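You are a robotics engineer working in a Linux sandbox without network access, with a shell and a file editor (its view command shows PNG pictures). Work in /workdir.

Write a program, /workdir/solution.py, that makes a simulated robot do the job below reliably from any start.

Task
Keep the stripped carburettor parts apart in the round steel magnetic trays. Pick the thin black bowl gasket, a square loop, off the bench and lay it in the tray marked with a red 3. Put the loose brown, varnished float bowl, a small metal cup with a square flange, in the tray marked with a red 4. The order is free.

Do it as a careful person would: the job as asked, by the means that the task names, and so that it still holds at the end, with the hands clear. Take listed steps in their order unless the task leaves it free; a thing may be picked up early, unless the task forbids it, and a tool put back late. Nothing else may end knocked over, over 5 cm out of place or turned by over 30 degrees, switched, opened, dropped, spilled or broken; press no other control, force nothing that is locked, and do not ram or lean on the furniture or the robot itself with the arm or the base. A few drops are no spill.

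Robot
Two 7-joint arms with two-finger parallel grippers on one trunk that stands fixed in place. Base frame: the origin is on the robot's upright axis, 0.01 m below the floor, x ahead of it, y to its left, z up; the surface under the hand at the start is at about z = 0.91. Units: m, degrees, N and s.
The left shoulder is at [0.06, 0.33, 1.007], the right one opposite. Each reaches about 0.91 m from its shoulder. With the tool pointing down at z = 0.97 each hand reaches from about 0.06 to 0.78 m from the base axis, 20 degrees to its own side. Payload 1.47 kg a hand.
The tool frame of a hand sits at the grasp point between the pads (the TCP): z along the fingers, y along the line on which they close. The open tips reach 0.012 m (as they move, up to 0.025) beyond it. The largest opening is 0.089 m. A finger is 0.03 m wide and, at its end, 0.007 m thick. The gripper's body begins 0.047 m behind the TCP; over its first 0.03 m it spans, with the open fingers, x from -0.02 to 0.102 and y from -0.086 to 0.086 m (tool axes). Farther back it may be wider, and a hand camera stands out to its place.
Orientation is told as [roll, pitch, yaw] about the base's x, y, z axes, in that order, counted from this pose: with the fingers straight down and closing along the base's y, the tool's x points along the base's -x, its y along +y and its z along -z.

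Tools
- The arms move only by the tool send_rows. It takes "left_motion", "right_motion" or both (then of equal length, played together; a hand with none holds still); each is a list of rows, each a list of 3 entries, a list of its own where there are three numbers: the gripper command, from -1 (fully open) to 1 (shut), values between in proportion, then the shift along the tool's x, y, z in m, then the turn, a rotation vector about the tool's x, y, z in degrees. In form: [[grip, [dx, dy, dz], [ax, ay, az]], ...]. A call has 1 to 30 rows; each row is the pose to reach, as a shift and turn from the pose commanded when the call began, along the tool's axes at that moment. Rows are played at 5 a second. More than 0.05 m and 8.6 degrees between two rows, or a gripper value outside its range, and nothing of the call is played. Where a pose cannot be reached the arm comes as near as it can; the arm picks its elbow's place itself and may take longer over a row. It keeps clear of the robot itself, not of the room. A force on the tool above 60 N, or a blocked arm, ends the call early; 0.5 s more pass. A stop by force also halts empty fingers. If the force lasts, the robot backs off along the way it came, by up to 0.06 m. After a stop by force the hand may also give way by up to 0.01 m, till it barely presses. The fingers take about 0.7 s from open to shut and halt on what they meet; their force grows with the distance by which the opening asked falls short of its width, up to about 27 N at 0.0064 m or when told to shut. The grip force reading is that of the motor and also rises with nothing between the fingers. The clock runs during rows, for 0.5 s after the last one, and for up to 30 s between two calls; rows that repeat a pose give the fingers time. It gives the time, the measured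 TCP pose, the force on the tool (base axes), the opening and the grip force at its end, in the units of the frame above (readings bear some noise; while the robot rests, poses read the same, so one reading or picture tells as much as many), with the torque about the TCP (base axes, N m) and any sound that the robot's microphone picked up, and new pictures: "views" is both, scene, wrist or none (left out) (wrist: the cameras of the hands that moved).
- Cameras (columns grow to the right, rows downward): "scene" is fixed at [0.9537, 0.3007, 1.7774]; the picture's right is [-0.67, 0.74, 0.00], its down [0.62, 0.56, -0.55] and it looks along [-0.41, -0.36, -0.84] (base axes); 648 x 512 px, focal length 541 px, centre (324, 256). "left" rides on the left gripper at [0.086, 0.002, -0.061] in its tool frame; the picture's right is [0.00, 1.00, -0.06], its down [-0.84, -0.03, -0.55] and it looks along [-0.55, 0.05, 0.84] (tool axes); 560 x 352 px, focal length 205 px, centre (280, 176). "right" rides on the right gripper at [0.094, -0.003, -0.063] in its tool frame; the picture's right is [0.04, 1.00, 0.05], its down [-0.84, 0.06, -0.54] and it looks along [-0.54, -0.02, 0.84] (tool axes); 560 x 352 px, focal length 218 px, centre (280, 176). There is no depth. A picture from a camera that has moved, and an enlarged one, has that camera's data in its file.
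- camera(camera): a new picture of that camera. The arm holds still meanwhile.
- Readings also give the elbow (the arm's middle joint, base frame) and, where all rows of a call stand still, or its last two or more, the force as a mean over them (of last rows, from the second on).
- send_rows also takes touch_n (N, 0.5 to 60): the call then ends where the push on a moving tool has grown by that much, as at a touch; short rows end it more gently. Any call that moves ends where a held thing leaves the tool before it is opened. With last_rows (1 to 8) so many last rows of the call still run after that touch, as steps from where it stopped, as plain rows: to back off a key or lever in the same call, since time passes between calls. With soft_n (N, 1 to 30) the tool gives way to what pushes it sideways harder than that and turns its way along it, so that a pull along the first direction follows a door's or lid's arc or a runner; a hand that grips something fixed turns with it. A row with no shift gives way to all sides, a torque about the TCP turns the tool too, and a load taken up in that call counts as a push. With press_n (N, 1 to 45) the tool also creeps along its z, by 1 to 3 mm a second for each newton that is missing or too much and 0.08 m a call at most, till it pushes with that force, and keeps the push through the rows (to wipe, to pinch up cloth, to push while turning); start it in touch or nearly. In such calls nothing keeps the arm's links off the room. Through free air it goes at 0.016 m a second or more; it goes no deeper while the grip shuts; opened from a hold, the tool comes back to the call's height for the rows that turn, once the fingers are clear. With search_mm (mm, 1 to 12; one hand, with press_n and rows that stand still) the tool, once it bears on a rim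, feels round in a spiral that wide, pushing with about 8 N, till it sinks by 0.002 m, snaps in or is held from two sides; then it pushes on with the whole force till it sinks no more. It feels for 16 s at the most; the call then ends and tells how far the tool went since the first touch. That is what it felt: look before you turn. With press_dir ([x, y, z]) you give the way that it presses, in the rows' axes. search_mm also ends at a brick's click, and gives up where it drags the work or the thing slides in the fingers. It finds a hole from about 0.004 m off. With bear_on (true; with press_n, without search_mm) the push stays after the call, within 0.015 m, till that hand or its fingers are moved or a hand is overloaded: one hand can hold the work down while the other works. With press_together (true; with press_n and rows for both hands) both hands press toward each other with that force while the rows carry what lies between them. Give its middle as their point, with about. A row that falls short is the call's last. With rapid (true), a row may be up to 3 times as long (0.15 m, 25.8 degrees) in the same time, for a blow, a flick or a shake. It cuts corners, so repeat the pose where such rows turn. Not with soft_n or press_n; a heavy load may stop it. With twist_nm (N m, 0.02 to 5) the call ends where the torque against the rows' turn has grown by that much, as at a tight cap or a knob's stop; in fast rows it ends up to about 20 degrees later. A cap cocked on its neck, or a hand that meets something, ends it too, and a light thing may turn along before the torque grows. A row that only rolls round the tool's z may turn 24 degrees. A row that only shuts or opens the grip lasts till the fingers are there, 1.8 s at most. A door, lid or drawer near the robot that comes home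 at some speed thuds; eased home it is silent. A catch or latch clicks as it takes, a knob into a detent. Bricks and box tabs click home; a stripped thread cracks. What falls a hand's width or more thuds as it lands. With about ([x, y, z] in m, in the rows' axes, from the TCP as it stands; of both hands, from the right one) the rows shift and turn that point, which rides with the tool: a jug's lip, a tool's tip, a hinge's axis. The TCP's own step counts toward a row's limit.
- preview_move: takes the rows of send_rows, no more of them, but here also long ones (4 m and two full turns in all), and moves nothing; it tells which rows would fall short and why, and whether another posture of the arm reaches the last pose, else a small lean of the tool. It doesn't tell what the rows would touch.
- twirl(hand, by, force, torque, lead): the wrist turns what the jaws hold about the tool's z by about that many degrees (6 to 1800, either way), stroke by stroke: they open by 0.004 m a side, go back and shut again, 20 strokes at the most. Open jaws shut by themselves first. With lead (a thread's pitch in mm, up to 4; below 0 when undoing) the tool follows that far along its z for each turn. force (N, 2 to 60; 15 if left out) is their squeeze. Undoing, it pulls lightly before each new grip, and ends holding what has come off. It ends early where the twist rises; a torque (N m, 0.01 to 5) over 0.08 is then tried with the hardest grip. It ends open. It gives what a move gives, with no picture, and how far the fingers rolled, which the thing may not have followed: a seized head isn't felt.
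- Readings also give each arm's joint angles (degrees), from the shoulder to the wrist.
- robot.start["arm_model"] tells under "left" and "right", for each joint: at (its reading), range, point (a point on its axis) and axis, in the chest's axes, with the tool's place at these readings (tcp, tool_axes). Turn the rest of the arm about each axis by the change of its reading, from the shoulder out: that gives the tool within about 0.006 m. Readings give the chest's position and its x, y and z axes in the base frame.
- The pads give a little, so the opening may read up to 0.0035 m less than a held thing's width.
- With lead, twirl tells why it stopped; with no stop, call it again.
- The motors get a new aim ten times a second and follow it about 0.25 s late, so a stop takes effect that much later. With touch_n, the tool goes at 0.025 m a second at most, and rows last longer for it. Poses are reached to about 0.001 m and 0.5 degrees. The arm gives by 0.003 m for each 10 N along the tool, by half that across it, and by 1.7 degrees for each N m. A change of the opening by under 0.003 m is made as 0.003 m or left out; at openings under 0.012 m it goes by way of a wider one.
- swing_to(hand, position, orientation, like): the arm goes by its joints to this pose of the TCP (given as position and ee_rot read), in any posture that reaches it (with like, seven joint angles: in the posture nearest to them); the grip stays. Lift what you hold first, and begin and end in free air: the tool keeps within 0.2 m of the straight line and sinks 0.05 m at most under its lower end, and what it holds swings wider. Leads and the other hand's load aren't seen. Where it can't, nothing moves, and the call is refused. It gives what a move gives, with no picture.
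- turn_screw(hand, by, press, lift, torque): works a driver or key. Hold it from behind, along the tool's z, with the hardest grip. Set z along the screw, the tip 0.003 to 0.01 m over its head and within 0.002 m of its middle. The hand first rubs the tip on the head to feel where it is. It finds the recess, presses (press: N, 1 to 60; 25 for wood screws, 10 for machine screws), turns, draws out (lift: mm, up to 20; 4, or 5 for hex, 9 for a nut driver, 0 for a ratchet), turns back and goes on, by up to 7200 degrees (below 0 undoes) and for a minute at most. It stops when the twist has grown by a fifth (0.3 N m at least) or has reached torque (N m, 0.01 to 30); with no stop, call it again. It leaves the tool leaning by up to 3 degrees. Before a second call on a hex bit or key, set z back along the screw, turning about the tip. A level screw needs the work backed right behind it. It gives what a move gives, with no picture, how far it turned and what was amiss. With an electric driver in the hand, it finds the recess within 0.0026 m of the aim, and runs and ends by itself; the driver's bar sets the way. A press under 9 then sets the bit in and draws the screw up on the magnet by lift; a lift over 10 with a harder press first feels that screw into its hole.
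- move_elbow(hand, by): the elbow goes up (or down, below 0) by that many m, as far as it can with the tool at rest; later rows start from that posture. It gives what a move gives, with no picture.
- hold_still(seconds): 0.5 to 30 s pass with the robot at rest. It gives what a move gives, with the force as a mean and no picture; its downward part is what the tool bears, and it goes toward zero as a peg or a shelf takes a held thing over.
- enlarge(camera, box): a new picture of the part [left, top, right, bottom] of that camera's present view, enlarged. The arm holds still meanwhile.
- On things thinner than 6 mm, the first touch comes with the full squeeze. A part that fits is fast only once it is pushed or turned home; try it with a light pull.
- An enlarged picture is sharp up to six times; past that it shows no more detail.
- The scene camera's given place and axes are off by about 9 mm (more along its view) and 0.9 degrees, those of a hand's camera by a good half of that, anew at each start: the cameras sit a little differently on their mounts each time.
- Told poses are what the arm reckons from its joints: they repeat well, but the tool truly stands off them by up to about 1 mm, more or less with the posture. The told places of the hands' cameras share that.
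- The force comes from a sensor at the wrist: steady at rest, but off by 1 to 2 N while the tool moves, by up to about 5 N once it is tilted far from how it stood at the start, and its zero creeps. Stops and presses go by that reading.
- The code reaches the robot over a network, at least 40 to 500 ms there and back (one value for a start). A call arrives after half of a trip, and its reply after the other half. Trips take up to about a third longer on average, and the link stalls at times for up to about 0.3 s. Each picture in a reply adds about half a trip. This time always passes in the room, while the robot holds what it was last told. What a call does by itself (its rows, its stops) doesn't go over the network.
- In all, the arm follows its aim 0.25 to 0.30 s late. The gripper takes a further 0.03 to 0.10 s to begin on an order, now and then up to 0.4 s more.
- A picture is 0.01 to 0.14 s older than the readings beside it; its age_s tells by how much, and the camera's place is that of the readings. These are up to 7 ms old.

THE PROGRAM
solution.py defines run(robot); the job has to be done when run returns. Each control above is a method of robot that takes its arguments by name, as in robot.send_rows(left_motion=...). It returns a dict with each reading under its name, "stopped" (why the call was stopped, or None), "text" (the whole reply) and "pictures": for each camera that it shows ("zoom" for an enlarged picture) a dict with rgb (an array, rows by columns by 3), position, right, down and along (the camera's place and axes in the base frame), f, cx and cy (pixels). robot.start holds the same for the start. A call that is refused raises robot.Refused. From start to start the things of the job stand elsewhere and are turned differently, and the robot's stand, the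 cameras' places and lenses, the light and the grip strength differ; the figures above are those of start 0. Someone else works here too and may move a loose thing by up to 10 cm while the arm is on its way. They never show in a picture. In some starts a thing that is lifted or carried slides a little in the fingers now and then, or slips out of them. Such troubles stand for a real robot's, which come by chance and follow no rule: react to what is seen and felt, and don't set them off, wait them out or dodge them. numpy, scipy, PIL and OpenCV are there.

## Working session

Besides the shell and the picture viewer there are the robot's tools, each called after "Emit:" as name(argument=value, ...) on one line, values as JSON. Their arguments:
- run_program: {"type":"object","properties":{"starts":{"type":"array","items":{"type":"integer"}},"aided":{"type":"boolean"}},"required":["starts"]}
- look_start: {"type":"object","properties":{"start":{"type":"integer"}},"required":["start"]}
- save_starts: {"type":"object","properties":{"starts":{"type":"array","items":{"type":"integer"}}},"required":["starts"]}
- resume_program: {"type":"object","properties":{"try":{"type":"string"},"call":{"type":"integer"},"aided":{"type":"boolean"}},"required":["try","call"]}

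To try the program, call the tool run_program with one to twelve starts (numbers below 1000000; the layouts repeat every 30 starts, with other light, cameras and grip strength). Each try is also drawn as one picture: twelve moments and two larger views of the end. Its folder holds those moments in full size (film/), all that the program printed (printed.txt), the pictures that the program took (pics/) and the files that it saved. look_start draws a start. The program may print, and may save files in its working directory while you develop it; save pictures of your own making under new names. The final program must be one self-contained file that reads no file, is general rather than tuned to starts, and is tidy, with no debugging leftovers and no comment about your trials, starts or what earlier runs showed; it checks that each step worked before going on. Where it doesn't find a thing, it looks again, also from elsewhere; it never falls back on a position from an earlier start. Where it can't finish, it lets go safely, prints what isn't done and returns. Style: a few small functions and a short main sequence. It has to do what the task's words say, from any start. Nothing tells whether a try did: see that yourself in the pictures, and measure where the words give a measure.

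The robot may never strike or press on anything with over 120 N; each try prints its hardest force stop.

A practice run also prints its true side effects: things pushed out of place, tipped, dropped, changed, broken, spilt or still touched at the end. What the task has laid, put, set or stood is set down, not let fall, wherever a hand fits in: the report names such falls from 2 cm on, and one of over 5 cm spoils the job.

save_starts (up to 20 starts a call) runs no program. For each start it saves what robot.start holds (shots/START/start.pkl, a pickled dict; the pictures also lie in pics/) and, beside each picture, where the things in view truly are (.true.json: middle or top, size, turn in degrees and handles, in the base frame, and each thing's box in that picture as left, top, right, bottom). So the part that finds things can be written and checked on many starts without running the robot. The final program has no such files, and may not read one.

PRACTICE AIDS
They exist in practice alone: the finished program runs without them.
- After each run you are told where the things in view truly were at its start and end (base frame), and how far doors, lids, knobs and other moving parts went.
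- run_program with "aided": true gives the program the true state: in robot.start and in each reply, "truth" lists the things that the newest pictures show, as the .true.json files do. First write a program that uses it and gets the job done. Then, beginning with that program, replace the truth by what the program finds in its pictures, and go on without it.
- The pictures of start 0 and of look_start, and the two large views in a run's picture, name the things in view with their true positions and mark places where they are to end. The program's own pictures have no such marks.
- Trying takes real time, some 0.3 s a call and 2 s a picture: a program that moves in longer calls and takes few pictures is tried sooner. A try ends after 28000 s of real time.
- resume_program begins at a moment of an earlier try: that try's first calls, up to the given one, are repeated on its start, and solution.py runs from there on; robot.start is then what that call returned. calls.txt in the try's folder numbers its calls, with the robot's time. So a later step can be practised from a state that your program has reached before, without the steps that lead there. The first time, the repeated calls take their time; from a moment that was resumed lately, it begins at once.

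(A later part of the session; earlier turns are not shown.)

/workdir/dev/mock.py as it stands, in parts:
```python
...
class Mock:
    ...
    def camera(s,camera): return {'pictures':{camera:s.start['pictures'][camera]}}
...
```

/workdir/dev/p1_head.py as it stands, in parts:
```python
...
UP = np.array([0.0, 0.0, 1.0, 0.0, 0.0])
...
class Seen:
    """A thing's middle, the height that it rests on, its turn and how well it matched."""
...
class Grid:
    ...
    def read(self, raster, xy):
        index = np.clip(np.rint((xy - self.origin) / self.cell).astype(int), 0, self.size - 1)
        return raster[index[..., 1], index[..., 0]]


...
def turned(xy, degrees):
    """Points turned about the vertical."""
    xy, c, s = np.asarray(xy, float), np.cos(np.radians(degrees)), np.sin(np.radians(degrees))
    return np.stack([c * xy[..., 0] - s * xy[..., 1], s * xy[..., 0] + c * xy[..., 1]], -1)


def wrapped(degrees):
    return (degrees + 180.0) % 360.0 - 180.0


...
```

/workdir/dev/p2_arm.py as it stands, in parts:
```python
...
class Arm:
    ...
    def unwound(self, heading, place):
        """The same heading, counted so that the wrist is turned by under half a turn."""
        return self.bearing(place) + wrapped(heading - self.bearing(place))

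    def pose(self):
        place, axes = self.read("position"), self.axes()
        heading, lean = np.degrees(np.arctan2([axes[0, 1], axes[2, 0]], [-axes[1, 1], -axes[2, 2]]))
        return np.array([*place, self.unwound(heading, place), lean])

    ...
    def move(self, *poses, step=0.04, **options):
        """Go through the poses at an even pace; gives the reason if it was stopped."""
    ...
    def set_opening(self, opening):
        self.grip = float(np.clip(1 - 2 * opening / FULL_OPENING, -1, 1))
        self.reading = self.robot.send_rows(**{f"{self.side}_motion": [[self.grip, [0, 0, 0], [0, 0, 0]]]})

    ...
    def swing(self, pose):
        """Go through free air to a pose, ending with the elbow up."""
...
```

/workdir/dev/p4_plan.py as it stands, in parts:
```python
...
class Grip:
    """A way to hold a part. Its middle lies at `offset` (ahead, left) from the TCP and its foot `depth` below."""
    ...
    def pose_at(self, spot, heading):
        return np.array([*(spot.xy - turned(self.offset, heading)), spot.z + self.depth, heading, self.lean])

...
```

Emit:
run_program(starts=[53,83,113,143], aided=true)

```text
start 53: the program ran to its end; ended at 168 s after 106 calls; force stops 0; side effects: none; picture: runs/015_start53/film.png
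truly, at the start (base frame, m): hardened old gasket middle [0.371, -0.078, 0.892], turned 139.0 degrees; magnetic tray 3 top [0.845, 0.179, 0.902], turned -85.0 degrees; spare float bowl middle [0.417, 0.036, 0.92], turned -114.0 degrees; magnetic tray 4 top [0.856, 0.02, 0.902], turned -84.0 degrees; choke lever middle [0.554, 0.253, 0.965], turned to -0.0 degrees (shut 0.0, open 72.0); float bowl middle [0.542, 0.201, 0.908], turned -78.0 degrees; throttle lever middle [0.604, 0.25, 0.992], turned to -0.0 degrees (shut 0.0, open 55.0); float bowl middle [0.557, 0.128, 0.908], turned -78.0 degrees; float bowl middle [0.527, 0.275, 0.908], turned -78.0 degrees; carburettor bank middle [0.584, 0.248, 0.945], turned -78.0 degrees; top cover middle [0.635, 0.22, 0.995], turned -78.0 degrees; top cover middle [0.65, 0.147, 0.995], turned -78.0 degrees; top cover middle [0.62, 0.294, 0.995], turned -78.0 degrees; float bowl middle [0.512, 0.349, 0.908], turned -78.0 degrees; steel washer middle [0.494, -0.12, 0.892], turned -74.0 degrees; steel washer middle [0.526, -0.077, 0.892], turned -49.0 degrees
truly, at the end (base frame, m): hardened old gasket middle [0.371, -0.078, 0.892], turned 139.0 degrees; magnetic tray 3 top [0.845, 0.179, 0.902], turned -85.0 degrees; spare float bowl middle [0.419, 0.033, 0.92], turned -113.0 degrees; magnetic tray 4 top [0.856, 0.02, 0.902], turned -84.0 degrees; bowl screw middle [0.567, 0.097, 0.946], turned -78.0 degrees; fourth drain screw middle [0.554, 0.103, 0.898], turned to 0.0 degrees (shut 0.0, open 360.0); steel washer middle [0.526, -0.077, 0.892], turned -49.0 degrees; float bowl middle [0.557, 0.128, 0.908], turned -78.0 degrees; bowl screw middle [0.554, 0.16, 0.946], turned -78.0 degrees; bowl screw middle [0.552,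 0.17, 0.946], turned -78.0 degrees; steel washer middle [0.494, -0.12, 0.892], turned -74.0 degrees; third drain screw middle [0.539, 0.177, 0.898], turned to 0.0 degrees (shut 0.0, open 360.0); float bowl middle [0.542, 0.201, 0.908], turned -78.0 degrees; steel washer middle [0.569, -0.137, 0.892], turned -38.0 degrees; choke lever middle [0.554, 0.253, 0.965], turned to -0.0 degrees (shut 0.0, open 72.0); top cover middle [0.65, 0.147, 0.995], turned -78.0 degrees
truly, parts that move: choke lever turns from 0 (shut) to 72 (open) degrees: -0 at the start, -0 to -0 on the way, -0 at the end; throttle lever turns from 0 (shut) to 55 (open) degrees: -0 at the start, -0 to -0 on the way, -0 at the end; caliper slider slides from 0 (shut) to 150 (open) mm: 60 at the start, 60 to 60 on the way, 60 at the end; fourth drain screw turns from 0 (shut) to 360 (open) degrees: 0 at the start, 0 to 0 on the way, 0 at the end; third drain screw turns from 0 (shut) to 360 (open) degrees: 0 at the start, 0 to 0 on the way, 0 at the end

start 83: the program ran to its end; ended at 180 s after 107 calls; force stops 0; side effects: none; picture: runs/015_start83/film.png
truly, at the start (base frame, m): hardened old gasket middle [0.371, -0.078, 0.892], turned 139.0 degrees; magnetic tray 3 top [0.845, 0.179, 0.902], turned -85.0 degrees; spare float bowl middle [0.417, 0.036, 0.92], turned -114.0 degrees; magnetic tray 4 top [0.856, 0.02, 0.902], turned -84.0 degrees; steel washer middle [0.494, -0.12, 0.892], turned -74.0 degrees; steel washer middle [0.526, -0.077, 0.892], turned -49.0 degrees; choke lever middle [0.554, 0.253, 0.965], turned to -0.0 degrees (shut 0.0, open 72.0); steel washer middle [0.569, -0.137, 0.892], turned -38.0 degrees; throttle lever middle [0.604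, 0.25, 0.992], turned to -0.0 degrees (shut 0.0, open 55.0); jet spanner middle [0.582, -0.234, 0.893], turned 9.0 degrees; carburettor bank middle [0.584, 0.248, 0.945], turned -78.0 degrees; top cover middle [0.635, 0.22, 0.995], turned -78.0 degrees; float bowl middle [0.542, 0.201, 0.908], turned -78.0 degrees; top cover middle [0.62, 0.294, 0.995], turned -78.0 degrees; float bowl middle [0.527, 0.275, 0.908], turned -78.0 degrees; top cover middle [0.65, 0.147, 0.995], turned -78.0 degrees
truly, at the end (base frame, m): hardened old gasket middle [0.371, -0.078, 0.892], turned 139.0 degrees; magnetic tray 3 top [0.845, 0.179, 0.902], turned -85.0 degrees; spare float bowl middle [0.429, 0.033, 0.92], turned -113.0 degrees; magnetic tray 4 top [0.856, 0.02, 0.902], turned -84.0 degrees; bowl screw middle [0.567, 0.097, 0.946], turned -78.0 degrees; fourth drain screw middle [0.554, 0.103, 0.898], turned to 0.0 degrees (shut 0.0, open 360.0); float bowl middle [0.557, 0.128, 0.908], turned -78.0 degrees; steel washer middle [0.526, -0.077, 0.892], turned -49.0 degrees; bowl screw middle [0.554, 0.16, 0.946], turned -78.0 degrees; bowl screw middle [0.552, 0.17, 0.946], turned -78.0 degrees; steel washer middle [0.494, -0.12, 0.892], turned -74.0 degrees; third drain screw middle [0.539, 0.177, 0.898], turned to 0.0 degrees (shut 0.0, open 360.0); float bowl middle [0.542, 0.201, 0.908], turned -78.0 degrees; steel washer middle [0.569, -0.137, 0.892], turned -38.0 degrees; top cover middle [0.65, 0.147, 0.995], turned -78.0 degrees; choke lever middle [0.554, 0.253, 0.965], turned to -0.0 degrees (shut 0.0, open 72.0)
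truly, parts that move: choke lever turns from 0 (shut) to 72 (open) degrees: -0 at the start, -0 to -0 on the way, -0 at the end; throttle lever turns from 0 (shut) to 55 (open) degrees: -0 at the start, -0 to -0 on the way, -0 at the end; first drain screw turns from 0 (shut) to 360 (open) degrees: 0 at the start, 0 to 0 on the way, 0 at the end; fourth drain screw turns from 0 (shut) to 360 (open) degrees: 0 at the start, 0 to 0 on the way, 0 at the end; third drain screw turns from 0 (shut) to 360 (open) degrees: 0 at the start, 0 to 0 on the way, 0 at the end

start 113: the program ran to its end; ended at 174 s after 110 calls; force stops 0; side effects: none; picture: runs/015_start113/film.png
truly, at the start (base frame, m): hardened old gasket middle [0.371, -0.078, 0.892], turned 139.0 degrees; magnetic tray 3 top [0.845, 0.179, 0.902], turned -85.0 degrees; spare float bowl middle [0.417, 0.036, 0.92], turned -114.0 degrees; magnetic tray 4 top [0.856, 0.02, 0.902], turned -84.0 degrees; steel washer middle [0.494, -0.12, 0.892], turned -74.0 degrees; choke lever middle [0.554, 0.253, 0.965], turned to -0.0 degrees (shut 0.0, open 72.0); steel washer middle [0.526, -0.077, 0.892], turned -49.0 degrees; throttle lever middle [0.604, 0.25, 0.992], turned to -0.0 degrees (shut 0.0, open 55.0); float bowl middle [0.527, 0.275, 0.908], turned -78.0 degrees; float bowl middle [0.542, 0.201, 0.908], turned -78.0 degrees; steel washer middle [0.569, -0.137, 0.892], turned -38.0 degrees; carburettor bank middle [0.584, 0.248, 0.945], turned -78.0 degrees; float bowl middle [0.512, 0.349, 0.908], turned -78.0 degrees; jet spanner middle [0.582, -0.234, 0.893], turned 9.0 degrees; top cover middle [0.62, 0.294, 0.995], turned -78.0 degrees; top cover middle [0.635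, 0.22, 0.995], turned -78.0 degrees
truly, at the end (base frame, m): hardened old gasket middle [0.371, -0.078, 0.892], turned 139.0 degrees; magnetic tray 3 top [0.845, 0.179, 0.902], turned -85.0 degrees; spare float bowl middle [0.418, 0.037, 0.92], turned -114.0 degrees; magnetic tray 4 top [0.856, 0.02, 0.902], turned -84.0 degrees; bowl screw middle [0.567, 0.097, 0.946], turned -78.0 degrees; fourth drain screw middle [0.554, 0.103, 0.898], turned to 0.0 degrees (shut 0.0, open 360.0); float bowl middle [0.557, 0.128, 0.908], turned -78.0 degrees; bowl screw middle [0.554, 0.16, 0.946], turned -78.0 degrees; steel washer middle [0.526, -0.077, 0.892], turned -49.0 degrees; bowl screw middle [0.552, 0.17, 0.946], turned -78.0 degrees; steel washer middle [0.494, -0.12, 0.892], turned -74.0 degrees; third drain screw middle [0.539, 0.177, 0.898], turned to 0.0 degrees (shut 0.0, open 360.0); float bowl middle [0.542, 0.201, 0.908], turned -78.0 degrees; choke lever middle [0.554, 0.253, 0.965], turned to -0.0 degrees (shut 0.0, open 72.0); steel washer middle [0.569, -0.137, 0.892], turned -38.0 degrees; top cover middle [0.65, 0.147, 0.995], turned -78.0 degrees
truly, parts that move: choke lever turns from 0 (shut) to 72 (open) degrees: -0 at the start, -0 to -0 on the way, -0 at the end; throttle lever turns from 0 (shut) to 55 (open) degrees: -0 at the start, -0 to -0 on the way, -0 at the end; fourth drain screw turns from 0 (shut) to 360 (open) degrees: 0 at the start, 0 to 0 on the way, 0 at the end; third drain screw turns from 0 (shut) to 360 (open) degrees: 0 at the start, 0 to 0 on the way, 0 at the end

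start 143: the program ran to its end; ended at 154 s after 106 calls; force stops 0; side effects: none; picture: runs/015_start143/film.png
truly, at the start (base frame, m): hardened old gasket middle [0.371, -0.078, 0.892], turned 139.0 degrees; magnetic tray 3 top [0.845, 0.179, 0.902], turned -85.0 degrees; spare float bowl middle [0.417, 0.036, 0.92], turned -114.0 degrees; magnetic tray 4 top [0.856, 0.02, 0.902], turned -84.0 degrees; steel washer middle [0.494, -0.12, 0.892], turned -74.0 degrees; steel washer middle [0.526, -0.077, 0.892], turned -49.0 degrees; steel washer middle [0.569, -0.137, 0.892], turned -38.0 degrees; jet spanner middle [0.582, -0.234, 0.893], turned 9.0 degrees; choke lever middle [0.554, 0.253, 0.965], turned to -0.0 degrees (shut 0.0, open 72.0); throttle lever middle [0.604, 0.25, 0.992], turned to -0.0 degrees (shut 0.0, open 55.0); carburettor bank middle [0.584, 0.248, 0.945], turned -78.0 degrees; float bowl middle [0.527, 0.275, 0.908], turned -78.0 degrees; float bowl middle [0.542, 0.201, 0.908], turned -78.0 degrees; top cover middle [0.62, 0.294, 0.995], turned -78.0 degrees; top cover middle [0.635, 0.22, 0.995], turned -78.0 degrees; float bowl middle [0.512, 0.349, 0.908], turned -78.0 degrees
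truly, at the end (base frame, m): hardened old gasket middle [0.371, -0.078, 0.892], turned 139.0 degrees; magnetic tray 3 top [0.845, 0.179, 0.902], turned -85.0 degrees; spare float bowl middle [0.433, 0.027, 0.92], turned -113.0 degrees; magnetic tray 4 top [0.856, 0.02, 0.902], turned -84.0 degrees; bowl screw middle [0.567, 0.097, 0.946], turned -78.0 degrees; fourth drain screw middle [0.554, 0.103, 0.898], turned to 0.0 degrees (shut 0.0, open 360.0); steel washer middle [0.526, -0.077, 0.892], turned -49.0 degrees; float bowl middle [0.557, 0.128, 0.908], turned -78.0 degrees; bowl screw middle [0.554, 0.16, 0.946], turned -78.0 degrees; bowl screw middle [0.552, 0.17, 0.946], turned -78.0 degrees; steel washer middle [0.494, -0.12, 0.892], turned -74.0 degrees; third drain screw middle [0.539, 0.177, 0.898], turned to 0.0 degrees (shut 0.0, open 360.0); float bowl middle [0.542, 0.201, 0.908], turned -78.0 degrees; bowl screw middle [0.539, 0.234, 0.946], turned -78.0 degrees; steel washer middle [0.569, -0.137, 0.892], turned -38.0 degrees; top cover middle [0.65, 0.147, 0.995], turned -78.0 degrees
truly, parts that move: choke lever turns from 0 (shut) to 72 (open) degrees: -0 at the start, -0 to -0 on the way, -0 at the end; throttle lever turns from 0 (shut) to 55 (open) degrees: -0 at the start, -0 to -0 on the way, -0 at the end; caliper slider slides from 0 (shut) to 150 (open) mm: 60 at the start, 60 to 60 on the way, 60 at the end; fourth drain screw turns from 0 (shut) to 360 (open) degrees: 0 at the start, 0 to 0 on the way, 0 at the end; third drain screw turns from 0 (shut) to 360 (open) degrees: 0 at the start, 0 to 0 on the way, 0 at the end
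```

```bash
cd /workdir && for d in runs/015_*; do echo == $d; cat $d/log.txt | sed 's/-0\b/0/g' | cut -c1-220; done
```

```text
== runs/015_start113
CYC 0 lean 25 t 15.8 w 0.0647 [ 6.7 0.4 -4.4  0.3  0. ]
     0 1 0 0 0 | 0 0 0 0 0 | 1 0 -3 0 4 | 1 1 -4 0 4 | 1 0 -4 0 4 | 1 0 -4 0 4 | 0 0 -3 0 4 | 1 0 -4 0 4 0.0647
CYC 1 lean 38 t 44.1 w 0.0647 [ 8.7 0.2 -4.6  0.   0. ]
     0 -1 0 0 0 | 0 -1 0 0 0 | 0 0 0 0 0 | 0 0 -2 0 2 | 0 0 -2 0 2 | 0 0 -2 0 2 | 1 1 -4 0 7 | 1 0 -5 0 9 0.0647
CYC 2 lean 25 t 71.3 w 0.0647 [ 5.6 0.3 -5.   0.2  0. ]
     1 0 -2 0 3 | 0 0 -3 0 3 | 1 0 -2 0 3 | 1 1 -5 0 8 | 1 0 -4 0 7 | 1 0 -5 0 8 | 1 0 -6 0 10 | 2 1 -6 0 10 0.0647
CYC 3 lean 38 t 98.9 w 0.0647 [ 9.6 0.7 -4.3 0.   0. ]
     0 0 -1 0 1 | 0 1 0 0 0 | 0 1 -3 0 4 | 0 1 -3 0 4 | 0 0 -3 0 4 | 0 0 -4 0 4 | 0 1 -4 0 4 | 0 1 -3 0 4 0.0647
CYC 4 lean 25 t 126.4 w 0.0647 [ 6.2 0.1 -4.4  0.   0. ]
     1 0 0 0 1 | 0 0 0 0 0 | 1 -1 0 0 0 | 0 0 0 0 1 | 0 0 0 0 0 | 0 0 0 0 0 | 0 0 0 0 0 | 0 0 0 0 0 0.0647
CYC 5 lean 38 t 152.9 w 0.0647 [ 9.1 0.2 -4.9  0.1  0. ]
     0 0 0 0 0 | 0 0 0 0 0 | 0 1 0 0 0 | 0 0 0 0 0 | 0 0 0 0 0 | 0 0 0 0 0 | 0 1 0 0 0 | 0 0 0 0 0 0.0647
== runs/015_start143
CYC 0 lean 25 t 13.8 w 0.0648 [ 6.7  0.  -5.3  0.1  0. ]
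     -1 0 0 0 0 | -1 1 0 1 0 | -1 0 0 0 0 | -1 0 -1 0 0 | -1 0 0 1 0 | 0 0 0 1 0 | 0 0 0 1 0 | -1 0 0 0 0 0.0648
CYC 1 lean 38 t 37.9 w 0.0648 [ 9.   0.3 -5.4  0.1  0. ]
     0 0 0 0 0 | 0 0 0 0 0 | 1 -1 -3 0 5 | 1 0 -2 0 5 | 1 0 -4 0 7 | 1 0 -3 0 6 | 1 0 -3 0 7 | 2 0 -4 0 10 0.0648
CYC 2 lean 25 t 61.0 w 0.0648 [ 7.3 0.3 -5.  0.1  0. ]
     0 1 0 0 0 | 0 0 0 0 0 | 0 1 0 0 0 | 1 0 -2 0 3 | 1 1 -2 0 4 | 1 0 -2 0 5 | 1 1 -4 0 7 | 2 0 -3 0 8 0.0648
CYC 3 lean 38 t 86.0 w 0.0648 [ 8.9 0.  -5.7  0.1  0. ]
     0 0 0 0 0 | 0 0 1 0 0 | 1 0 -3 -1 4 | 1 0 -3 0 4 | 1 0 -2 0 4 | 1 1 -3 0 6 | 2 0 -3 0 6 | 2 0 -4 0 9 0.0648
CYC 4 lean 25 t 109.5 w 0.0648 [ 5.8  0.3 -4.4  0.1  0. ]
     0 0 0 0 0 | 0 0 0 0 0 | -1 0 0 0 0 | -1 -1 0 0 0 | -1 0 0 0 0 | -1 -1 0 0 0 | 0 0 0 0 0 | 0 0 0 0 0 0.0648
CYC 5 lean 38 t 133.6 w 0.0648 [ 8.5 0.1 -4.8 0.1  0. ]
     0 0 -1 0 0 | 0 0 0 0 0 | 1 0 0 0 0 | 1 0 -1 0 0 | 0 1 -1 0 0 | 0 0 -1 0 0 | 2 0 -3 0 4 | 2 0 -4 0 7 0.0648
== runs/015_start53
CYC 0 lean 25 t 15.1 w 0.065 [ 6.  0.4 -4.8  0.1  0. ]
     0 0 0 0 0 | 1 0 0 1 0 | 0 0 0 0 0 | 0 0 0 0 0 | 1 -1 0 0 0 | 1 0 0 1 0 | 0 0 -1 0 0 | 0 0 -1 1 0 0.065
CYC 1 lean 38 t 41.8 w 0.065 [ 9.5 0.4 -5.  0.2  0. ]
     0 0 -1 0 0 | 0 0 0 0 0 | 1 0 0 0 0 | 0 0 -1 0 0 | 0 0 0 0 0 | -1 0 -1 0 0 | 0 0 0 0 0 | 0 0 0 0 0 0.065
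CYC 2 lean 25 t 67.7 w 0.065 [ 7.3 0.1 -4.5  0.   0. ]
     1 0 -1 0 0 | 1 0 0 0 0 | 0 0 0 0 0 | 1 -1 0 0 0 | 0 0 0 0 0 | 1 -1 0 0 0 | 0 -1 0 0 0 | 0 0 0 0 0 0.065
CYC 3 lean 38 t 93.5 w 0.065 [ 8.5 0.4 -5.   0.1  0. ]
     0 0 0 0 1 | 0 1 0 0 0 | 1 0 0 0 0 | 1 0 0 0 1 | 0 0 0 0 0 | 0 0 0 0 0 | 0 0 0 0 1 | 0 0 0 0 0 0.065
CYC 4 lean 25 t 120.5 w 0.065 [ 6.5 0.6 -5.  0.2  0. ]
     -1 1 0 0 1 | 0 0 0 0 0 | 0 0 0 0 0 | 0 0 0 0 0 | 0 0 0 0 1 | 0 0 0 0 0 | 0 1 0 0 0 | 0 1 0 0 0 0.065
CYC 5 lean 38 t 145.4 w 0.065 [ 9.3 0.6 -5.1  0.1  0. ]
     0 1 0 0 1 | 0 0 0 0 0 | -1 0 0 0 0 | 0 1 -1 0 0 | 0 0 0 0 0 | -1 0 0 0 0 | 0 0 0 -1 0 | 0 0 0 0 0 0.065
== runs/015_start83
CYC 0 lean 25 t 18.0 w 0.0648 [ 5.7  0.8 -4.4 0.2  0. ]
     1 0 0 0 0 | 1 0 0 0 1 | 1 0 0 0 0 | 1 0 -3 0 3 | 1 0 -3 0 3 | 1 0 -4 0 3 | 2 1 -5 0 7 | 2 0 -5 0 7 0.0648
CYC 1 lean 38 t 44.3 w 0.0648 [ 9.3  0.9 -4.5  0.2  0. ]
     0 0 0 0 0 | 0 0 0 0 0 | 0 0 -2 0 2 | 1 0 -4 0 6 | 1 0 -4 -1 6 | 1 0 -4 0 6 | 1 0 -4 0 6 | 0 0 -4 0 6 0.0648
CYC 2 lean 25 t 73.0 w 0.0648 [ 5.8  0.4 -4.8 0.2  0. ]
     1 1 -1 0 1 | 0 0 0 0 1 | 0 0 1 0 0 | 1 1 0 0 1 | 0 0 0 0 1 | 1 0 1 0 1 | 0 0 0 0 0 | 1 0 -5 0 4 0.0648
CYC 3 lean 38 t 102.8 w 0.0648 [ 8.7  0.1 -4.5 0.1  0. ]
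     1 0 0 0 0 | 0 1 0 0 1 | 0 1 1 0 1 | 1 0 0 0 0 | 0 0 0 0 1 | 1 0 -3 0 4 | 1 1 -2 0 4 | 0 1 -4 0 4 0.0648
CYC 4 lean 25 t 132.1 w 0.0648 [ 7.4  0.6 -4.2  0.3  0. ]
     0 0 0 -1 1 | 0 0 0 0 0 | 0 0 -1 0 2 | 0 0 -2 0 2 | 0 1 -1 0 2 | 0 1 -5 0 6 | 1 0 -5 0 10 | 1 0 -8 0 13 0.0648
CYC 5 lean 38 t 158.3 w 0.0648 [ 9.2  0.1 -4.7  0.2  0. ]
     1 0 0 0 0 | 0 1 0 0 0 | 1 1 -1 0 2 | 1 0 -2 0 3 | 1 1 -2 0 2 | 0 1 -2 0 2 | 1 1 -1 0 3 | 1 1 -3 0 2 0.0648
```

```bash
cd /workdir
cat > dev/exp4.py <<'EOF'

import sys
G='hardened old gasket'
def tr(r): return {t['name']:t for t in r['truth']}
def rel(arm,r):
    t=tr(r).get(G)
    if not t: return np.zeros(5)
    p=arm.pose(); return np.r_[1000*turned(np.array(t['centre'][:2])-p[:2],-p[3]),1000*(t['centre'][2]-p[2]),wrapped(4*(t['yaw']-p[3]))/4,t['tilt']]
V=[(25,.0),(25,.015),(25,.023),(10,.015),(40,.023),(40,.0)]
def run(robot):
    sys.stdout=open('log.txt','w',buffering=1)
    arms=[Arm(robot,'left'),Arm(robot,'right')]
    for a in arms: a.swing(np.array((0.42,0.36,1.2,-25,45))*[1,a.sign,1,a.sign,1])
    arm=arms[1]
    def get():
        if G in tr(arm.reading): return tr(arm.reading)
        for c in ('scene','left','right'):
            T=tr(robot.camera(camera=c))
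            if G in T: return T
    T=get(); home=np.array((.40,-.10)); bench=T[G]['centre'][2]-.001
    for cyc in range(60):
        lean,ah=V[cyc%6]; sin,cos=np.sin(np.radians(lean)),np.cos(np.radians(lean))
        t=get()[G]; part=Seen(np.array(t['centre'][:2]),bench,t['yaw'])
        q=min(range(4),key=lambda q:abs(wrapped(part.yaw+90*q-30)))
        g=Grip(part.yaw+90*q,lean,(ah+0.0256*sin-0.015*cos,-.033 if q%2 else -.029),0.0256*cos+0.015*sin,.026,(0,1))
        pick=g.pose_at(part,arm.unwound(g.heading,part.xy))
        if cyc==0: arm.move(pick+.2*UP); arm.set_opening(g.opening)
        arm.move(pick+.008*UP)
        arm.move(pick-.008*UP,step=.002,touch_n=2)
        arm.move(arm.pose()-.0015*UP); arm.set_opening(0)
        r0=rel(arm,arm.reading); w=arm.read('width')
        H=g.pose_at(Seen(home,bench),30)+.02*UP
        st=arm.move(pick+.02*UP,step=.01)
        if not st: st=arm.move(*[H+np.r_[0,s*.04,0,10*s,0] for s in (-1,1,-1,1,-1,1,-1,1,0)],step=.03)
        print('CYC',lean,ah,'w',w,'LOST' if st else 'kept',*(rel(arm,arm.reading)-r0).round(),(st or '')[:18])
        if not st: arm.move(H-.018*UP)
        arm.set_opening(.026); arm.move(arm.pose()+.01*UP)
EOF
cat dev/p1_head.py dev/p2_arm.py dev/p4_plan.py dev/p5_act.py dev/exp4.py > solution.py
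```

```text
(no output)
```

Emit:
run_program(starts=[83,113,143,173], aided=true)

```text
start 83: the program ran to its end; ended at 939 s after 522 calls; force stops 0; side effects: none; picture: runs/016_start83/film.png
truly, at the start (base frame, m): hardened old gasket middle [0.371, -0.078, 0.892], turned 139.0 degrees; magnetic tray 3 top [0.845, 0.179, 0.902], turned -85.0 degrees; spare float bowl middle [0.417, 0.036, 0.92], turned -114.0 degrees; magnetic tray 4 top [0.856, 0.02, 0.902], turned -84.0 degrees; steel washer middle [0.494, -0.12, 0.892], turned -74.0 degrees; steel washer middle [0.526, -0.077, 0.892], turned -49.0 degrees; choke lever middle [0.554, 0.253, 0.965], turned to -0.0 degrees (shut 0.0, open 72.0); steel washer middle [0.569, -0.137, 0.892], turned -38.0 degrees; throttle lever middle [0.604, 0.25, 0.992], turned to -0.0 degrees (shut 0.0, open 55.0); jet spanner middle [0.582, -0.234, 0.893], turned 9.0 degrees; carburettor bank middle [0.584, 0.248, 0.945], turned -78.0 degrees; top cover middle [0.635, 0.22, 0.995], turned -78.0 degrees; float bowl middle [0.542, 0.201, 0.908], turned -78.0 degrees; top cover middle [0.62, 0.294, 0.995], turned -78.0 degrees; float bowl middle [0.527, 0.275, 0.908], turned -78.0 degrees; top cover middle [0.65, 0.147, 0.995], turned -78.0 degrees
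truly, at the end (base frame, m): hardened old gasket middle [0.399, -0.1, 0.892], turned 120.0 degrees; magnetic tray 3 top [0.845, 0.179, 0.902], turned -85.0 degrees; spare float bowl middle [0.417, 0.036, 0.92], turned -114.0 degrees; magnetic tray 4 top [0.856, 0.02, 0.902], turned -84.0 degrees; steel washer middle [0.494, -0.12, 0.892], turned -74.0 degrees; steel washer middle [0.526, -0.077, 0.892], turned -49.0 degrees; steel washer middle [0.569, -0.137, 0.892], turned -38.0 degrees; jet spanner middle [0.582, -0.234, 0.893], turned 9.0 degrees; float bowl middle [0.557, 0.128, 0.908], turned -78.0 degrees; top cover middle [0.605, 0.368, 0.995], turned -78.0 degrees; cover screw middle [0.603, 0.387, 0.988], turned -78.0 degrees; choke lever middle [0.554, 0.253, 0.965], turned to -0.0 degrees (shut 0.0, open 72.0); top cover middle [0.62, 0.294, 0.995], turned -78.0 degrees; throttle lever middle [0.604, 0.25, 0.992], turned to -0.0 degrees (shut 0.0, open 55.0); float bowl middle [0.512, 0.349, 0.908], turned -78.0 degrees; float bowl middle [0.527, 0.275, 0.908], turned -78.0 degrees
truly, parts that move: choke lever turns from 0 (shut) to 72 (open) degrees: -0 at the start, -0 to -0 on the way, -0 at the end; throttle lever turns from 0 (shut) to 55 (open) degrees: -0 at the start, -0 to -0 on the way, -0 at the end; first drain screw turns from 0 (shut) to 360 (open) degrees: 0 at the start, 0 to 0 on the way, 0 at the end

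start 113: the program ran to its end; ended at 910 s after 524 calls; force stops 0; side effects: none; picture: runs/016_start113/film.png
truly, at the start (base frame, m): hardened old gasket middle [0.371, -0.078, 0.892], turned 139.0 degrees; magnetic tray 3 top [0.845, 0.179, 0.902], turned -85.0 degrees; spare float bowl middle [0.417, 0.036, 0.92], turned -114.0 degrees; magnetic tray 4 top [0.856, 0.02, 0.902], turned -84.0 degrees; steel washer middle [0.494, -0.12, 0.892], turned -74.0 degrees; choke lever middle [0.554, 0.253, 0.965], turned to -0.0 degrees (shut 0.0, open 72.0); steel washer middle [0.526, -0.077, 0.892], turned -49.0 degrees; throttle lever middle [0.604, 0.25, 0.992], turned to -0.0 degrees (shut 0.0, open 55.0); float bowl middle [0.527, 0.275, 0.908], turned -78.0 degrees; float bowl middle [0.542, 0.201, 0.908], turned -78.0 degrees; steel washer middle [0.569, -0.137, 0.892], turned -38.0 degrees; carburettor bank middle [0.584, 0.248, 0.945], turned -78.0 degrees; float bowl middle [0.512, 0.349, 0.908], turned -78.0 degrees; jet spanner middle [0.582, -0.234, 0.893], turned 9.0 degrees; top cover middle [0.62, 0.294, 0.995], turned -78.0 degrees; top cover middle [0.635, 0.22, 0.995], turned -78.0 degrees
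truly, at the end (base frame, m): hardened old gasket middle [0.399, -0.099, 0.892], turned 119.0 degrees; magnetic tray 3 top [0.845, 0.179, 0.902], turned -85.0 degrees; spare float bowl middle [0.417, 0.036, 0.92], turned -114.0 degrees; magnetic tray 4 top [0.856, 0.02, 0.902], turned -84.0 degrees; steel washer middle [0.494, -0.12, 0.892], turned -74.0 degrees; steel washer middle [0.526, -0.077, 0.892], turned -49.0 degrees; steel washer middle [0.569, -0.137, 0.892], turned -38.0 degrees; fourth drain screw middle [0.554, 0.103, 0.898], turned to 0.0 degrees (shut 0.0, open 360.0); jet spanner middle [0.582, -0.234, 0.893], turned 9.0 degrees; float bowl middle [0.557, 0.128, 0.908], turned -78.0 degrees; top cover middle [0.605, 0.368, 0.995], turned -78.0 degrees; cover screw middle [0.603, 0.387, 0.988], turned -78.0 degrees; cover screw middle [0.611, 0.35, 0.988], turned -78.0 degrees; choke lever middle [0.554, 0.253, 0.965], turned to -0.0 degrees (shut 0.0, open 72.0); top cover middle [0.62, 0.294, 0.995], turned -78.0 degrees; throttle lever middle [0.604, 0.25, 0.992], turned to -0.0 degrees (shut 0.0, open 55.0)
truly, parts that move: choke lever turns from 0 (shut) to 72 (open) degrees: -0 at the start, -0 to -0 on the way, -0 at the end; throttle lever turns from 0 (shut) to 55 (open) degrees: -0 at the start, -0 to -0 on the way, -0 at the end; fourth drain screw turns from 0 (shut) to 360 (open) degrees: 0 at the start, 0 to 0 on the way, 0 at the end

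start 143: the program ran to its end; ended at 832 s after 529 calls; force stops 0; side effects: none; picture: runs/016_start143/film.png
truly, at the start (base frame, m): hardened old gasket middle [0.371, -0.078, 0.892], turned 139.0 degrees; magnetic tray 3 top [0.845, 0.179, 0.902], turned -85.0 degrees; spare float bowl middle [0.417, 0.036, 0.92], turned -114.0 degrees; magnetic tray 4 top [0.856, 0.02, 0.902], turned -84.0 degrees; steel washer middle [0.494, -0.12, 0.892], turned -74.0 degrees; steel washer middle [0.526, -0.077, 0.892], turned -49.0 degrees; steel washer middle [0.569, -0.137, 0.892], turned -38.0 degrees; jet spanner middle [0.582, -0.234, 0.893], turned 9.0 degrees; choke lever middle [0.554, 0.253, 0.965], turned to -0.0 degrees (shut 0.0, open 72.0); throttle lever middle [0.604, 0.25, 0.992], turned to -0.0 degrees (shut 0.0, open 55.0); carburettor bank middle [0.584, 0.248, 0.945], turned -78.0 degrees; float bowl middle [0.527, 0.275, 0.908], turned -78.0 degrees; float bowl middle [0.542, 0.201, 0.908], turned -78.0 degrees; top cover middle [0.62, 0.294, 0.995], turned -78.0 degrees; top cover middle [0.635, 0.22, 0.995], turned -78.0 degrees; float bowl middle [0.512, 0.349, 0.908], turned -78.0 degrees
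truly, at the end (base frame, m): hardened old gasket middle [0.401, -0.099, 0.892], turned 120.0 degrees; magnetic tray 3 top [0.845, 0.179, 0.902], turned -85.0 degrees; spare float bowl middle [0.417, 0.036, 0.92], turned -114.0 degrees; magnetic tray 4 top [0.856, 0.02, 0.902], turned -84.0 degrees; steel washer middle [0.494, -0.12, 0.892], turned -74.0 degrees; steel washer middle [0.526, -0.077, 0.892], turned -49.0 degrees; steel washer middle [0.569, -0.137, 0.892], turned -38.0 degrees; jet spanner middle [0.582, -0.234, 0.893], turned 9.0 degrees; float bowl middle [0.557, 0.128, 0.908], turned -78.0 degrees; top cover middle [0.605, 0.368, 0.995], turned -78.0 degrees; choke lever middle [0.554, 0.253, 0.965], turned to -0.0 degrees (shut 0.0, open 72.0); top cover middle [0.62, 0.294, 0.995], turned -78.0 degrees; throttle lever middle [0.604, 0.25, 0.992], turned to -0.0 degrees (shut 0.0, open 55.0); float bowl middle [0.512, 0.349, 0.908], turned -78.0 degrees; carburettor bank middle [0.584, 0.248, 0.945], turned -78.0 degrees; float bowl middle [0.527, 0.275, 0.908], turned -78.0 degrees
truly, parts that move: choke lever turns from 0 (shut) to 72 (open) degrees: -0 at the start, -0 to -0 on the way, -0 at the end; throttle lever turns from 0 (shut) to 55 (open) degrees: -0 at the start, -0 to -0 on the way, -0 at the end; caliper slider slides from 0 (shut) to 150 (open) mm: 60 at the start, 60 to 60 on the way, 60 at the end

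start 173: the program ran to its end; ended at 951 s after 532 calls; force stops 0; side effects: none; picture: runs/016_start173/film.png
truly, at the start (base frame, m): hardened old gasket middle [0.371, -0.078, 0.892], turned 139.0 degrees; magnetic tray 3 top [0.845, 0.178, 0.902], turned -85.0 degrees; spare float bowl middle [0.417, 0.036, 0.92], turned -114.0 degrees; magnetic tray 4 top [0.856, 0.02, 0.902], turned -84.0 degrees; steel washer middle [0.494, -0.12, 0.892], turned -74.0 degrees; choke lever middle [0.554, 0.252, 0.965], turned to -0.0 degrees (shut 0.0, open 72.0); steel washer middle [0.526, -0.077, 0.892], turned -49.0 degrees; float bowl middle [0.542, 0.201, 0.908], turned -78.0 degrees; throttle lever middle [0.604, 0.249, 0.992], turned to -0.0 degrees (shut 0.0, open 55.0); float bowl middle [0.527, 0.275, 0.908], turned -78.0 degrees; float bowl middle [0.557, 0.127, 0.908], turned -78.0 degrees; carburettor bank middle [0.584, 0.248, 0.945], turned -78.0 degrees; steel washer middle [0.569, -0.137, 0.892], turned -38.0 degrees; top cover middle [0.635, 0.22, 0.995], turned -78.0 degrees; first drain screw middle [0.509, 0.324, 0.898], turned to 0.0 degrees (shut 0.0, open 360.0); top cover middle [0.62, 0.294, 0.995], turned -78.0 degrees
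truly, at the end (base frame, m): hardened old gasket middle [0.401, -0.099, 0.892], turned 120.0 degrees; magnetic tray 3 top [0.845, 0.178, 0.902], turned -85.0 degrees; spare float bowl middle [0.417, 0.036, 0.92], turned -114.0 degrees; magnetic tray 4 top [0.856, 0.02, 0.902], turned -84.0 degrees; steel washer middle [0.494, -0.12, 0.892], turned -74.0 degrees; steel washer middle [0.526, -0.077, 0.892], turned -49.0 degrees; steel washer middle [0.569, -0.137, 0.892], turned -38.0 degrees; jet spanner middle [0.582, -0.234, 0.893], turned 9.0 degrees; float bowl middle [0.557, 0.127, 0.908], turned -78.0 degrees; top cover middle [0.605, 0.368, 0.995], turned -78.0 degrees; choke lever middle [0.554, 0.252, 0.965], turned to -0.0 degrees (shut 0.0, open 72.0); top cover middle [0.62, 0.294, 0.995], turned -78.0 degrees; throttle lever middle [0.604, 0.249, 0.992], turned to -0.0 degrees (shut 0.0, open 55.0); float bowl middle [0.512, 0.348, 0.908], turned -78.0 degrees; carburettor bank middle [0.584, 0.248, 0.945], turned -78.0 degrees; float bowl middle [0.527, 0.275, 0.908], turned -78.0 degrees
truly, parts that move: choke lever turns from 0 (shut) to 72 (open) degrees: -0 at the start, -0 to -0 on the way, -0 at the end; throttle lever turns from 0 (shut) to 55 (open) degrees: -0 at the start, -0 to -0 on the way, -0 at the end; first drain screw turns from 0 (shut) to 360 (open) degrees: 0 at the start, 0 to 0 on the way, 0 at the end
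```

```bash
cd /workdir && cat > dev/an4.py <<'EOF'
import glob,collections,sys,numpy as np
S=collections.defaultdict(list)
for f in sorted(glob.glob(f'runs/{sys.argv[1]}_*/log.txt')):
    for l in open(f):
        a=l.split()
        if a[0]=='CYC': S[a[1],a[2]].append((f.split('_start')[1].split('/')[0],float(a[4]),a[5]=='LOST',float(a[10]),float(a[9])))
for k,v in S.items():
    ok=[x for x in v if x[1]>.001]
    print(k,'n',len(v),'gripped',len(ok),'lost',sum(x[2] for x in ok),collections.Counter(x[0] for x in ok if x[2]),'tilts',sorted(int(x[3]) for x in ok if not x[2])[-14:])
EOF
python3 dev/an4.py 016
```

```text
('25', '0.0') n 40 gripped 40 lost 24 Counter({'143': 7, '83': 7, '113': 6, '173': 4}) tilts [0, 1, 1, 1, 1, 1, 1, 1, 1, 1, 2, 2, 2, 4]
('25', '0.015') n 40 gripped 40 lost 13 Counter({'143': 4, '113': 3, '173': 3, '83': 3}) tilts [2, 2, 2, 3, 3, 3, 4, 5, 6, 6, 7, 7, 8, 10]
('25', '0.023') n 40 gripped 40 lost 13 Counter({'83': 6, '113': 3, '173': 3, '143': 1}) tilts [2, 3, 3, 3, 3, 4, 4, 4, 5, 6, 6, 7, 7, 8]
('10', '0.015') n 40 gripped 40 lost 12 Counter({'83': 5, '143': 3, '113': 2, '173': 2}) tilts [4, 4, 4, 5, 5, 5, 5, 5, 8, 8, 8, 9, 11, 11]
('40', '0.023') n 40 gripped 40 lost 6 Counter({'113': 5, '83': 1}) tilts [3, 3, 3, 3, 3, 3, 4, 4, 4, 4, 5, 7, 7, 8]
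('40', '0.0') n 40 gripped 40 lost 1 Counter({'113': 1}) tilts [2, 2, 2, 2, 2, 3, 3, 4, 4, 4, 5, 6, 7, 8]
```

```bash
cd /workdir
sed -i 's/^V=.*/V=[(40,.0),(40,-.01),(35,.0),(40,.01),(44,.0),(30,-.015),(37,.0)]/; s/range(60)/range(56)/; s/cyc%6/cyc%7/' dev/exp4.py
cat dev/p1_head.py dev/p2_arm.py dev/p4_plan.py dev/p5_act.py dev/exp4.py > solution.py
```

```text
(no output)
```

Emit:
run_program(starts=[83,113,143,23], aided=true)

```text
start 83: the program ran to its end; ended at 893 s after 501 calls; force stops 0; side effects: none; picture: runs/017_start83/film.png
truly, at the start (base frame, m): hardened old gasket middle [0.371, -0.078, 0.892], turned 139.0 degrees; magnetic tray 3 top [0.845, 0.179, 0.902], turned -85.0 degrees; spare float bowl middle [0.417, 0.036, 0.92], turned -114.0 degrees; magnetic tray 4 top [0.856, 0.02, 0.902], turned -84.0 degrees; steel washer middle [0.494, -0.12, 0.892], turned -74.0 degrees; steel washer middle [0.526, -0.077, 0.892], turned -49.0 degrees; choke lever middle [0.554, 0.253, 0.965], turned to -0.0 degrees (shut 0.0, open 72.0); steel washer middle [0.569, -0.137, 0.892], turned -38.0 degrees; throttle lever middle [0.604, 0.25, 0.992], turned to -0.0 degrees (shut 0.0, open 55.0); jet spanner middle [0.582, -0.234, 0.893], turned 9.0 degrees; carburettor bank middle [0.584, 0.248, 0.945], turned -78.0 degrees; top cover middle [0.635, 0.22, 0.995], turned -78.0 degrees; float bowl middle [0.542, 0.201, 0.908], turned -78.0 degrees; top cover middle [0.62, 0.294, 0.995], turned -78.0 degrees; float bowl middle [0.527, 0.275, 0.908], turned -78.0 degrees; top cover middle [0.65, 0.147, 0.995], turned -78.0 degrees
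truly, at the end (base frame, m): hardened old gasket middle [0.4, -0.101, 0.892], turned 120.0 degrees; magnetic tray 3 top [0.845, 0.179, 0.902], turned -85.0 degrees; spare float bowl middle [0.417, 0.036, 0.92], turned -114.0 degrees; magnetic tray 4 top [0.856, 0.02, 0.902], turned -84.0 degrees; steel washer middle [0.494, -0.12, 0.892], turned -74.0 degrees; steel washer middle [0.526, -0.077, 0.892], turned -49.0 degrees; steel washer middle [0.569, -0.137, 0.892], turned -38.0 degrees; jet spanner middle [0.582, -0.234, 0.893], turned 9.0 degrees; float bowl middle [0.557, 0.128, 0.908], turned -78.0 degrees; top cover middle [0.605, 0.368, 0.995], turned -78.0 degrees; cover screw middle [0.603, 0.387, 0.988], turned -78.0 degrees; choke lever middle [0.554, 0.253, 0.965], turned to -0.0 degrees (shut 0.0, open 72.0); top cover middle [0.62, 0.294, 0.995], turned -78.0 degrees; throttle lever middle [0.604, 0.25, 0.992], turned to -0.0 degrees (shut 0.0, open 55.0); float bowl middle [0.512, 0.349, 0.908], turned -78.0 degrees; float bowl middle [0.527, 0.275, 0.908], turned -78.0 degrees
truly, parts that move: choke lever turns from 0 (shut) to 72 (open) degrees: -0 at the start, -0 to -0 on the way, -0 at the end; throttle lever turns from 0 (shut) to 55 (open) degrees: -0 at the start, -0 to -0 on the way, -0 at the end; first drain screw turns from 0 (shut) to 360 (open) degrees: 0 at the start, 0 to 0 on the way, 0 at the end

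start 113: the program ran to its end; ended at 832 s after 492 calls; force stops 0; side effects: none; picture: runs/017_start113/film.png
truly, at the start (base frame, m): hardened old gasket middle [0.371, -0.078, 0.892], turned 139.0 degrees; magnetic tray 3 top [0.845, 0.179, 0.902], turned -85.0 degrees; spare float bowl middle [0.417, 0.036, 0.92], turned -114.0 degrees; magnetic tray 4 top [0.856, 0.02, 0.902], turned -84.0 degrees; steel washer middle [0.494, -0.12, 0.892], turned -74.0 degrees; choke lever middle [0.554, 0.253, 0.965], turned to -0.0 degrees (shut 0.0, open 72.0); steel washer middle [0.526, -0.077, 0.892], turned -49.0 degrees; throttle lever middle [0.604, 0.25, 0.992], turned to -0.0 degrees (shut 0.0, open 55.0); float bowl middle [0.527, 0.275, 0.908], turned -78.0 degrees; float bowl middle [0.542, 0.201, 0.908], turned -78.0 degrees; steel washer middle [0.569, -0.137, 0.892], turned -38.0 degrees; carburettor bank middle [0.584, 0.248, 0.945], turned -78.0 degrees; float bowl middle [0.512, 0.349, 0.908], turned -78.0 degrees; jet spanner middle [0.582, -0.234, 0.893], turned 9.0 degrees; top cover middle [0.62, 0.294, 0.995], turned -78.0 degrees; top cover middle [0.635, 0.22, 0.995], turned -78.0 degrees
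truly, at the end (base frame, m): hardened old gasket middle [0.399, -0.1, 0.892], turned 119.0 degrees; magnetic tray 3 top [0.845, 0.179, 0.902], turned -85.0 degrees; spare float bowl middle [0.417, 0.036, 0.92], turned -114.0 degrees; magnetic tray 4 top [0.856, 0.02, 0.902], turned -84.0 degrees; steel washer middle [0.494, -0.12, 0.892], turned -74.0 degrees; steel washer middle [0.526, -0.077, 0.892], turned -49.0 degrees; steel washer middle [0.569, -0.137, 0.892], turned -38.0 degrees; jet spanner middle [0.582, -0.234, 0.893], turned 9.0 degrees; float bowl middle [0.557, 0.128, 0.908], turned -78.0 degrees; top cover middle [0.605, 0.368, 0.995], turned -78.0 degrees; cover screw middle [0.603, 0.387, 0.988], turned -78.0 degrees; cover screw middle [0.611, 0.35, 0.988], turned -78.0 degrees; choke lever middle [0.554, 0.253, 0.965], turned to -0.0 degrees (shut 0.0, open 72.0); top cover middle [0.62, 0.294, 0.995], turned -78.0 degrees; throttle lever middle [0.604, 0.25, 0.992], turned to -0.0 degrees (shut 0.0, open 55.0); float bowl middle [0.512, 0.349, 0.908], turned -78.0 degrees
truly, parts that move: choke lever turns from 0 (shut) to 72 (open) degrees: -0 at the start, -0 to -0 on the way, -0 at the end; throttle lever turns from 0 (shut) to 55 (open) degrees: -0 at the start, -0 to -0 on the way, -0 at the end

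start 143: the program ran to its end; ended at 772 s after 494 calls; force stops 0; side effects: none; picture: runs/017_start143/film.png
truly, at the start (base frame, m): hardened old gasket middle [0.371, -0.078, 0.892], turned 139.0 degrees; magnetic tray 3 top [0.845, 0.179, 0.902], turned -85.0 degrees; spare float bowl middle [0.417, 0.036, 0.92], turned -114.0 degrees; magnetic tray 4 top [0.856, 0.02, 0.902], turned -84.0 degrees; steel washer middle [0.494, -0.12, 0.892], turned -74.0 degrees; steel washer middle [0.526, -0.077, 0.892], turned -49.0 degrees; steel washer middle [0.569, -0.137, 0.892], turned -38.0 degrees; jet spanner middle [0.582, -0.234, 0.893], turned 9.0 degrees; choke lever middle [0.554, 0.253, 0.965], turned to -0.0 degrees (shut 0.0, open 72.0); throttle lever middle [0.604, 0.25, 0.992], turned to -0.0 degrees (shut 0.0, open 55.0); carburettor bank middle [0.584, 0.248, 0.945], turned -78.0 degrees; float bowl middle [0.527, 0.275, 0.908], turned -78.0 degrees; float bowl middle [0.542, 0.201, 0.908], turned -78.0 degrees; top cover middle [0.62, 0.294, 0.995], turned -78.0 degrees; top cover middle [0.635, 0.22, 0.995], turned -78.0 degrees; float bowl middle [0.512, 0.349, 0.908], turned -78.0 degrees
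truly, at the end (base frame, m): hardened old gasket middle [0.4, -0.1, 0.892], turned 121.0 degrees; magnetic tray 3 top [0.845, 0.179, 0.902], turned -85.0 degrees; spare float bowl middle [0.417, 0.036, 0.92], turned -114.0 degrees; magnetic tray 4 top [0.856, 0.02, 0.902], turned -84.0 degrees; steel washer middle [0.494, -0.12, 0.892], turned -74.0 degrees; steel washer middle [0.526, -0.077, 0.892], turned -49.0 degrees; steel washer middle [0.569, -0.137, 0.892], turned -38.0 degrees; jet spanner middle [0.582, -0.234, 0.893], turned 9.0 degrees; float bowl middle [0.557, 0.128, 0.908], turned -78.0 degrees; top cover middle [0.605, 0.368, 0.995], turned -78.0 degrees; choke lever middle [0.554, 0.253, 0.965], turned to -0.0 degrees (shut 0.0, open 72.0); top cover middle [0.62, 0.294, 0.995], turned -78.0 degrees; throttle lever middle [0.604, 0.25, 0.992], turned to -0.0 degrees (shut 0.0, open 55.0); float bowl middle [0.512, 0.349, 0.908], turned -78.0 degrees; carburettor bank middle [0.584, 0.248, 0.945], turned -78.0 degrees; float bowl middle [0.527, 0.275, 0.908], turned -78.0 degrees
truly, parts that move: choke lever turns from 0 (shut) to 72 (open) degrees: -0 at the start, -0 to -0 on the way, -0 at the end; throttle lever turns from 0 (shut) to 55 (open) degrees: -0 at the start, -0 to -0 on the way, -0 at the end; caliper slider slides from 0 (shut) to 150 (open) mm: 60 at the start, 60 to 60 on the way, 60 at the end

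start 23: the program ran to its end; ended at 779 s after 499 calls; force stops 0; side effects: none; picture: runs/017_start23/film.png
truly, at the start (base frame, m): hardened old gasket middle [0.371, -0.078, 0.892], turned 139.0 degrees; magnetic tray 3 top [0.845, 0.179, 0.902], turned -85.0 degrees; spare float bowl middle [0.417, 0.036, 0.92], turned -114.0 degrees; magnetic tray 4 top [0.856, 0.02, 0.902], turned -84.0 degrees; steel washer middle [0.494, -0.12, 0.892], turned -74.0 degrees; steel washer middle [0.526, -0.077, 0.892], turned -49.0 degrees; choke lever middle [0.554, 0.253, 0.965], turned to -0.0 degrees (shut 0.0, open 72.0); steel washer middle [0.569, -0.137, 0.892], turned -38.0 degrees; throttle lever middle [0.604, 0.25, 0.992], turned to -0.0 degrees (shut 0.0, open 55.0); float bowl middle [0.542, 0.201, 0.908], turned -78.0 degrees; float bowl middle [0.527, 0.275, 0.908], turned -78.0 degrees; carburettor bank middle [0.584, 0.248, 0.945], turned -78.0 degrees; jet spanner middle [0.582, -0.234, 0.893], turned 9.0 degrees; top cover middle [0.635, 0.22, 0.995], turned -78.0 degrees; top cover middle [0.62, 0.294, 0.995], turned -78.0 degrees; float bowl middle [0.557, 0.128, 0.908], turned -78.0 degrees
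truly, at the end (base frame, m): hardened old gasket middle [0.4, -0.1, 0.892], turned 121.0 degrees; magnetic tray 3 top [0.845, 0.179, 0.902], turned -85.0 degrees; spare float bowl middle [0.417, 0.036, 0.92], turned -114.0 degrees; magnetic tray 4 top [0.856, 0.02, 0.902], turned -84.0 degrees; steel washer middle [0.494, -0.12, 0.892], turned -74.0 degrees; steel washer middle [0.526, -0.077, 0.892], turned -49.0 degrees; steel washer middle [0.569, -0.137, 0.892], turned -38.0 degrees; jet spanner middle [0.582, -0.234, 0.893], turned 9.0 degrees; float bowl middle [0.557, 0.128, 0.908], turned -78.0 degrees; top cover middle [0.605, 0.368, 0.995], turned -78.0 degrees; choke lever middle [0.554, 0.253, 0.965], turned to -0.0 degrees (shut 0.0, open 72.0); top cover middle [0.62, 0.294, 0.995], turned -78.0 degrees; throttle lever middle [0.604, 0.25, 0.992], turned to -0.0 degrees (shut 0.0, open 55.0); float bowl middle [0.512, 0.349, 0.908], turned -78.0 degrees; float bowl middle [0.527, 0.275, 0.908], turned -78.0 degrees; carburettor bank middle [0.584, 0.248, 0.945], turned -78.0 degrees
truly, parts that move: choke lever turns from 0 (shut) to 72 (open) degrees: -0 at the start, -0 to -0 on the way, -0 at the end; throttle lever turns from 0 (shut) to 55 (open) degrees: -0 at the start, -0 to -0 on the way, -0 at the end; caliper slider slides from 0 (shut) to 150 (open) mm: 60 at the start, 60 to 60 on the way, 60 at the end
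```

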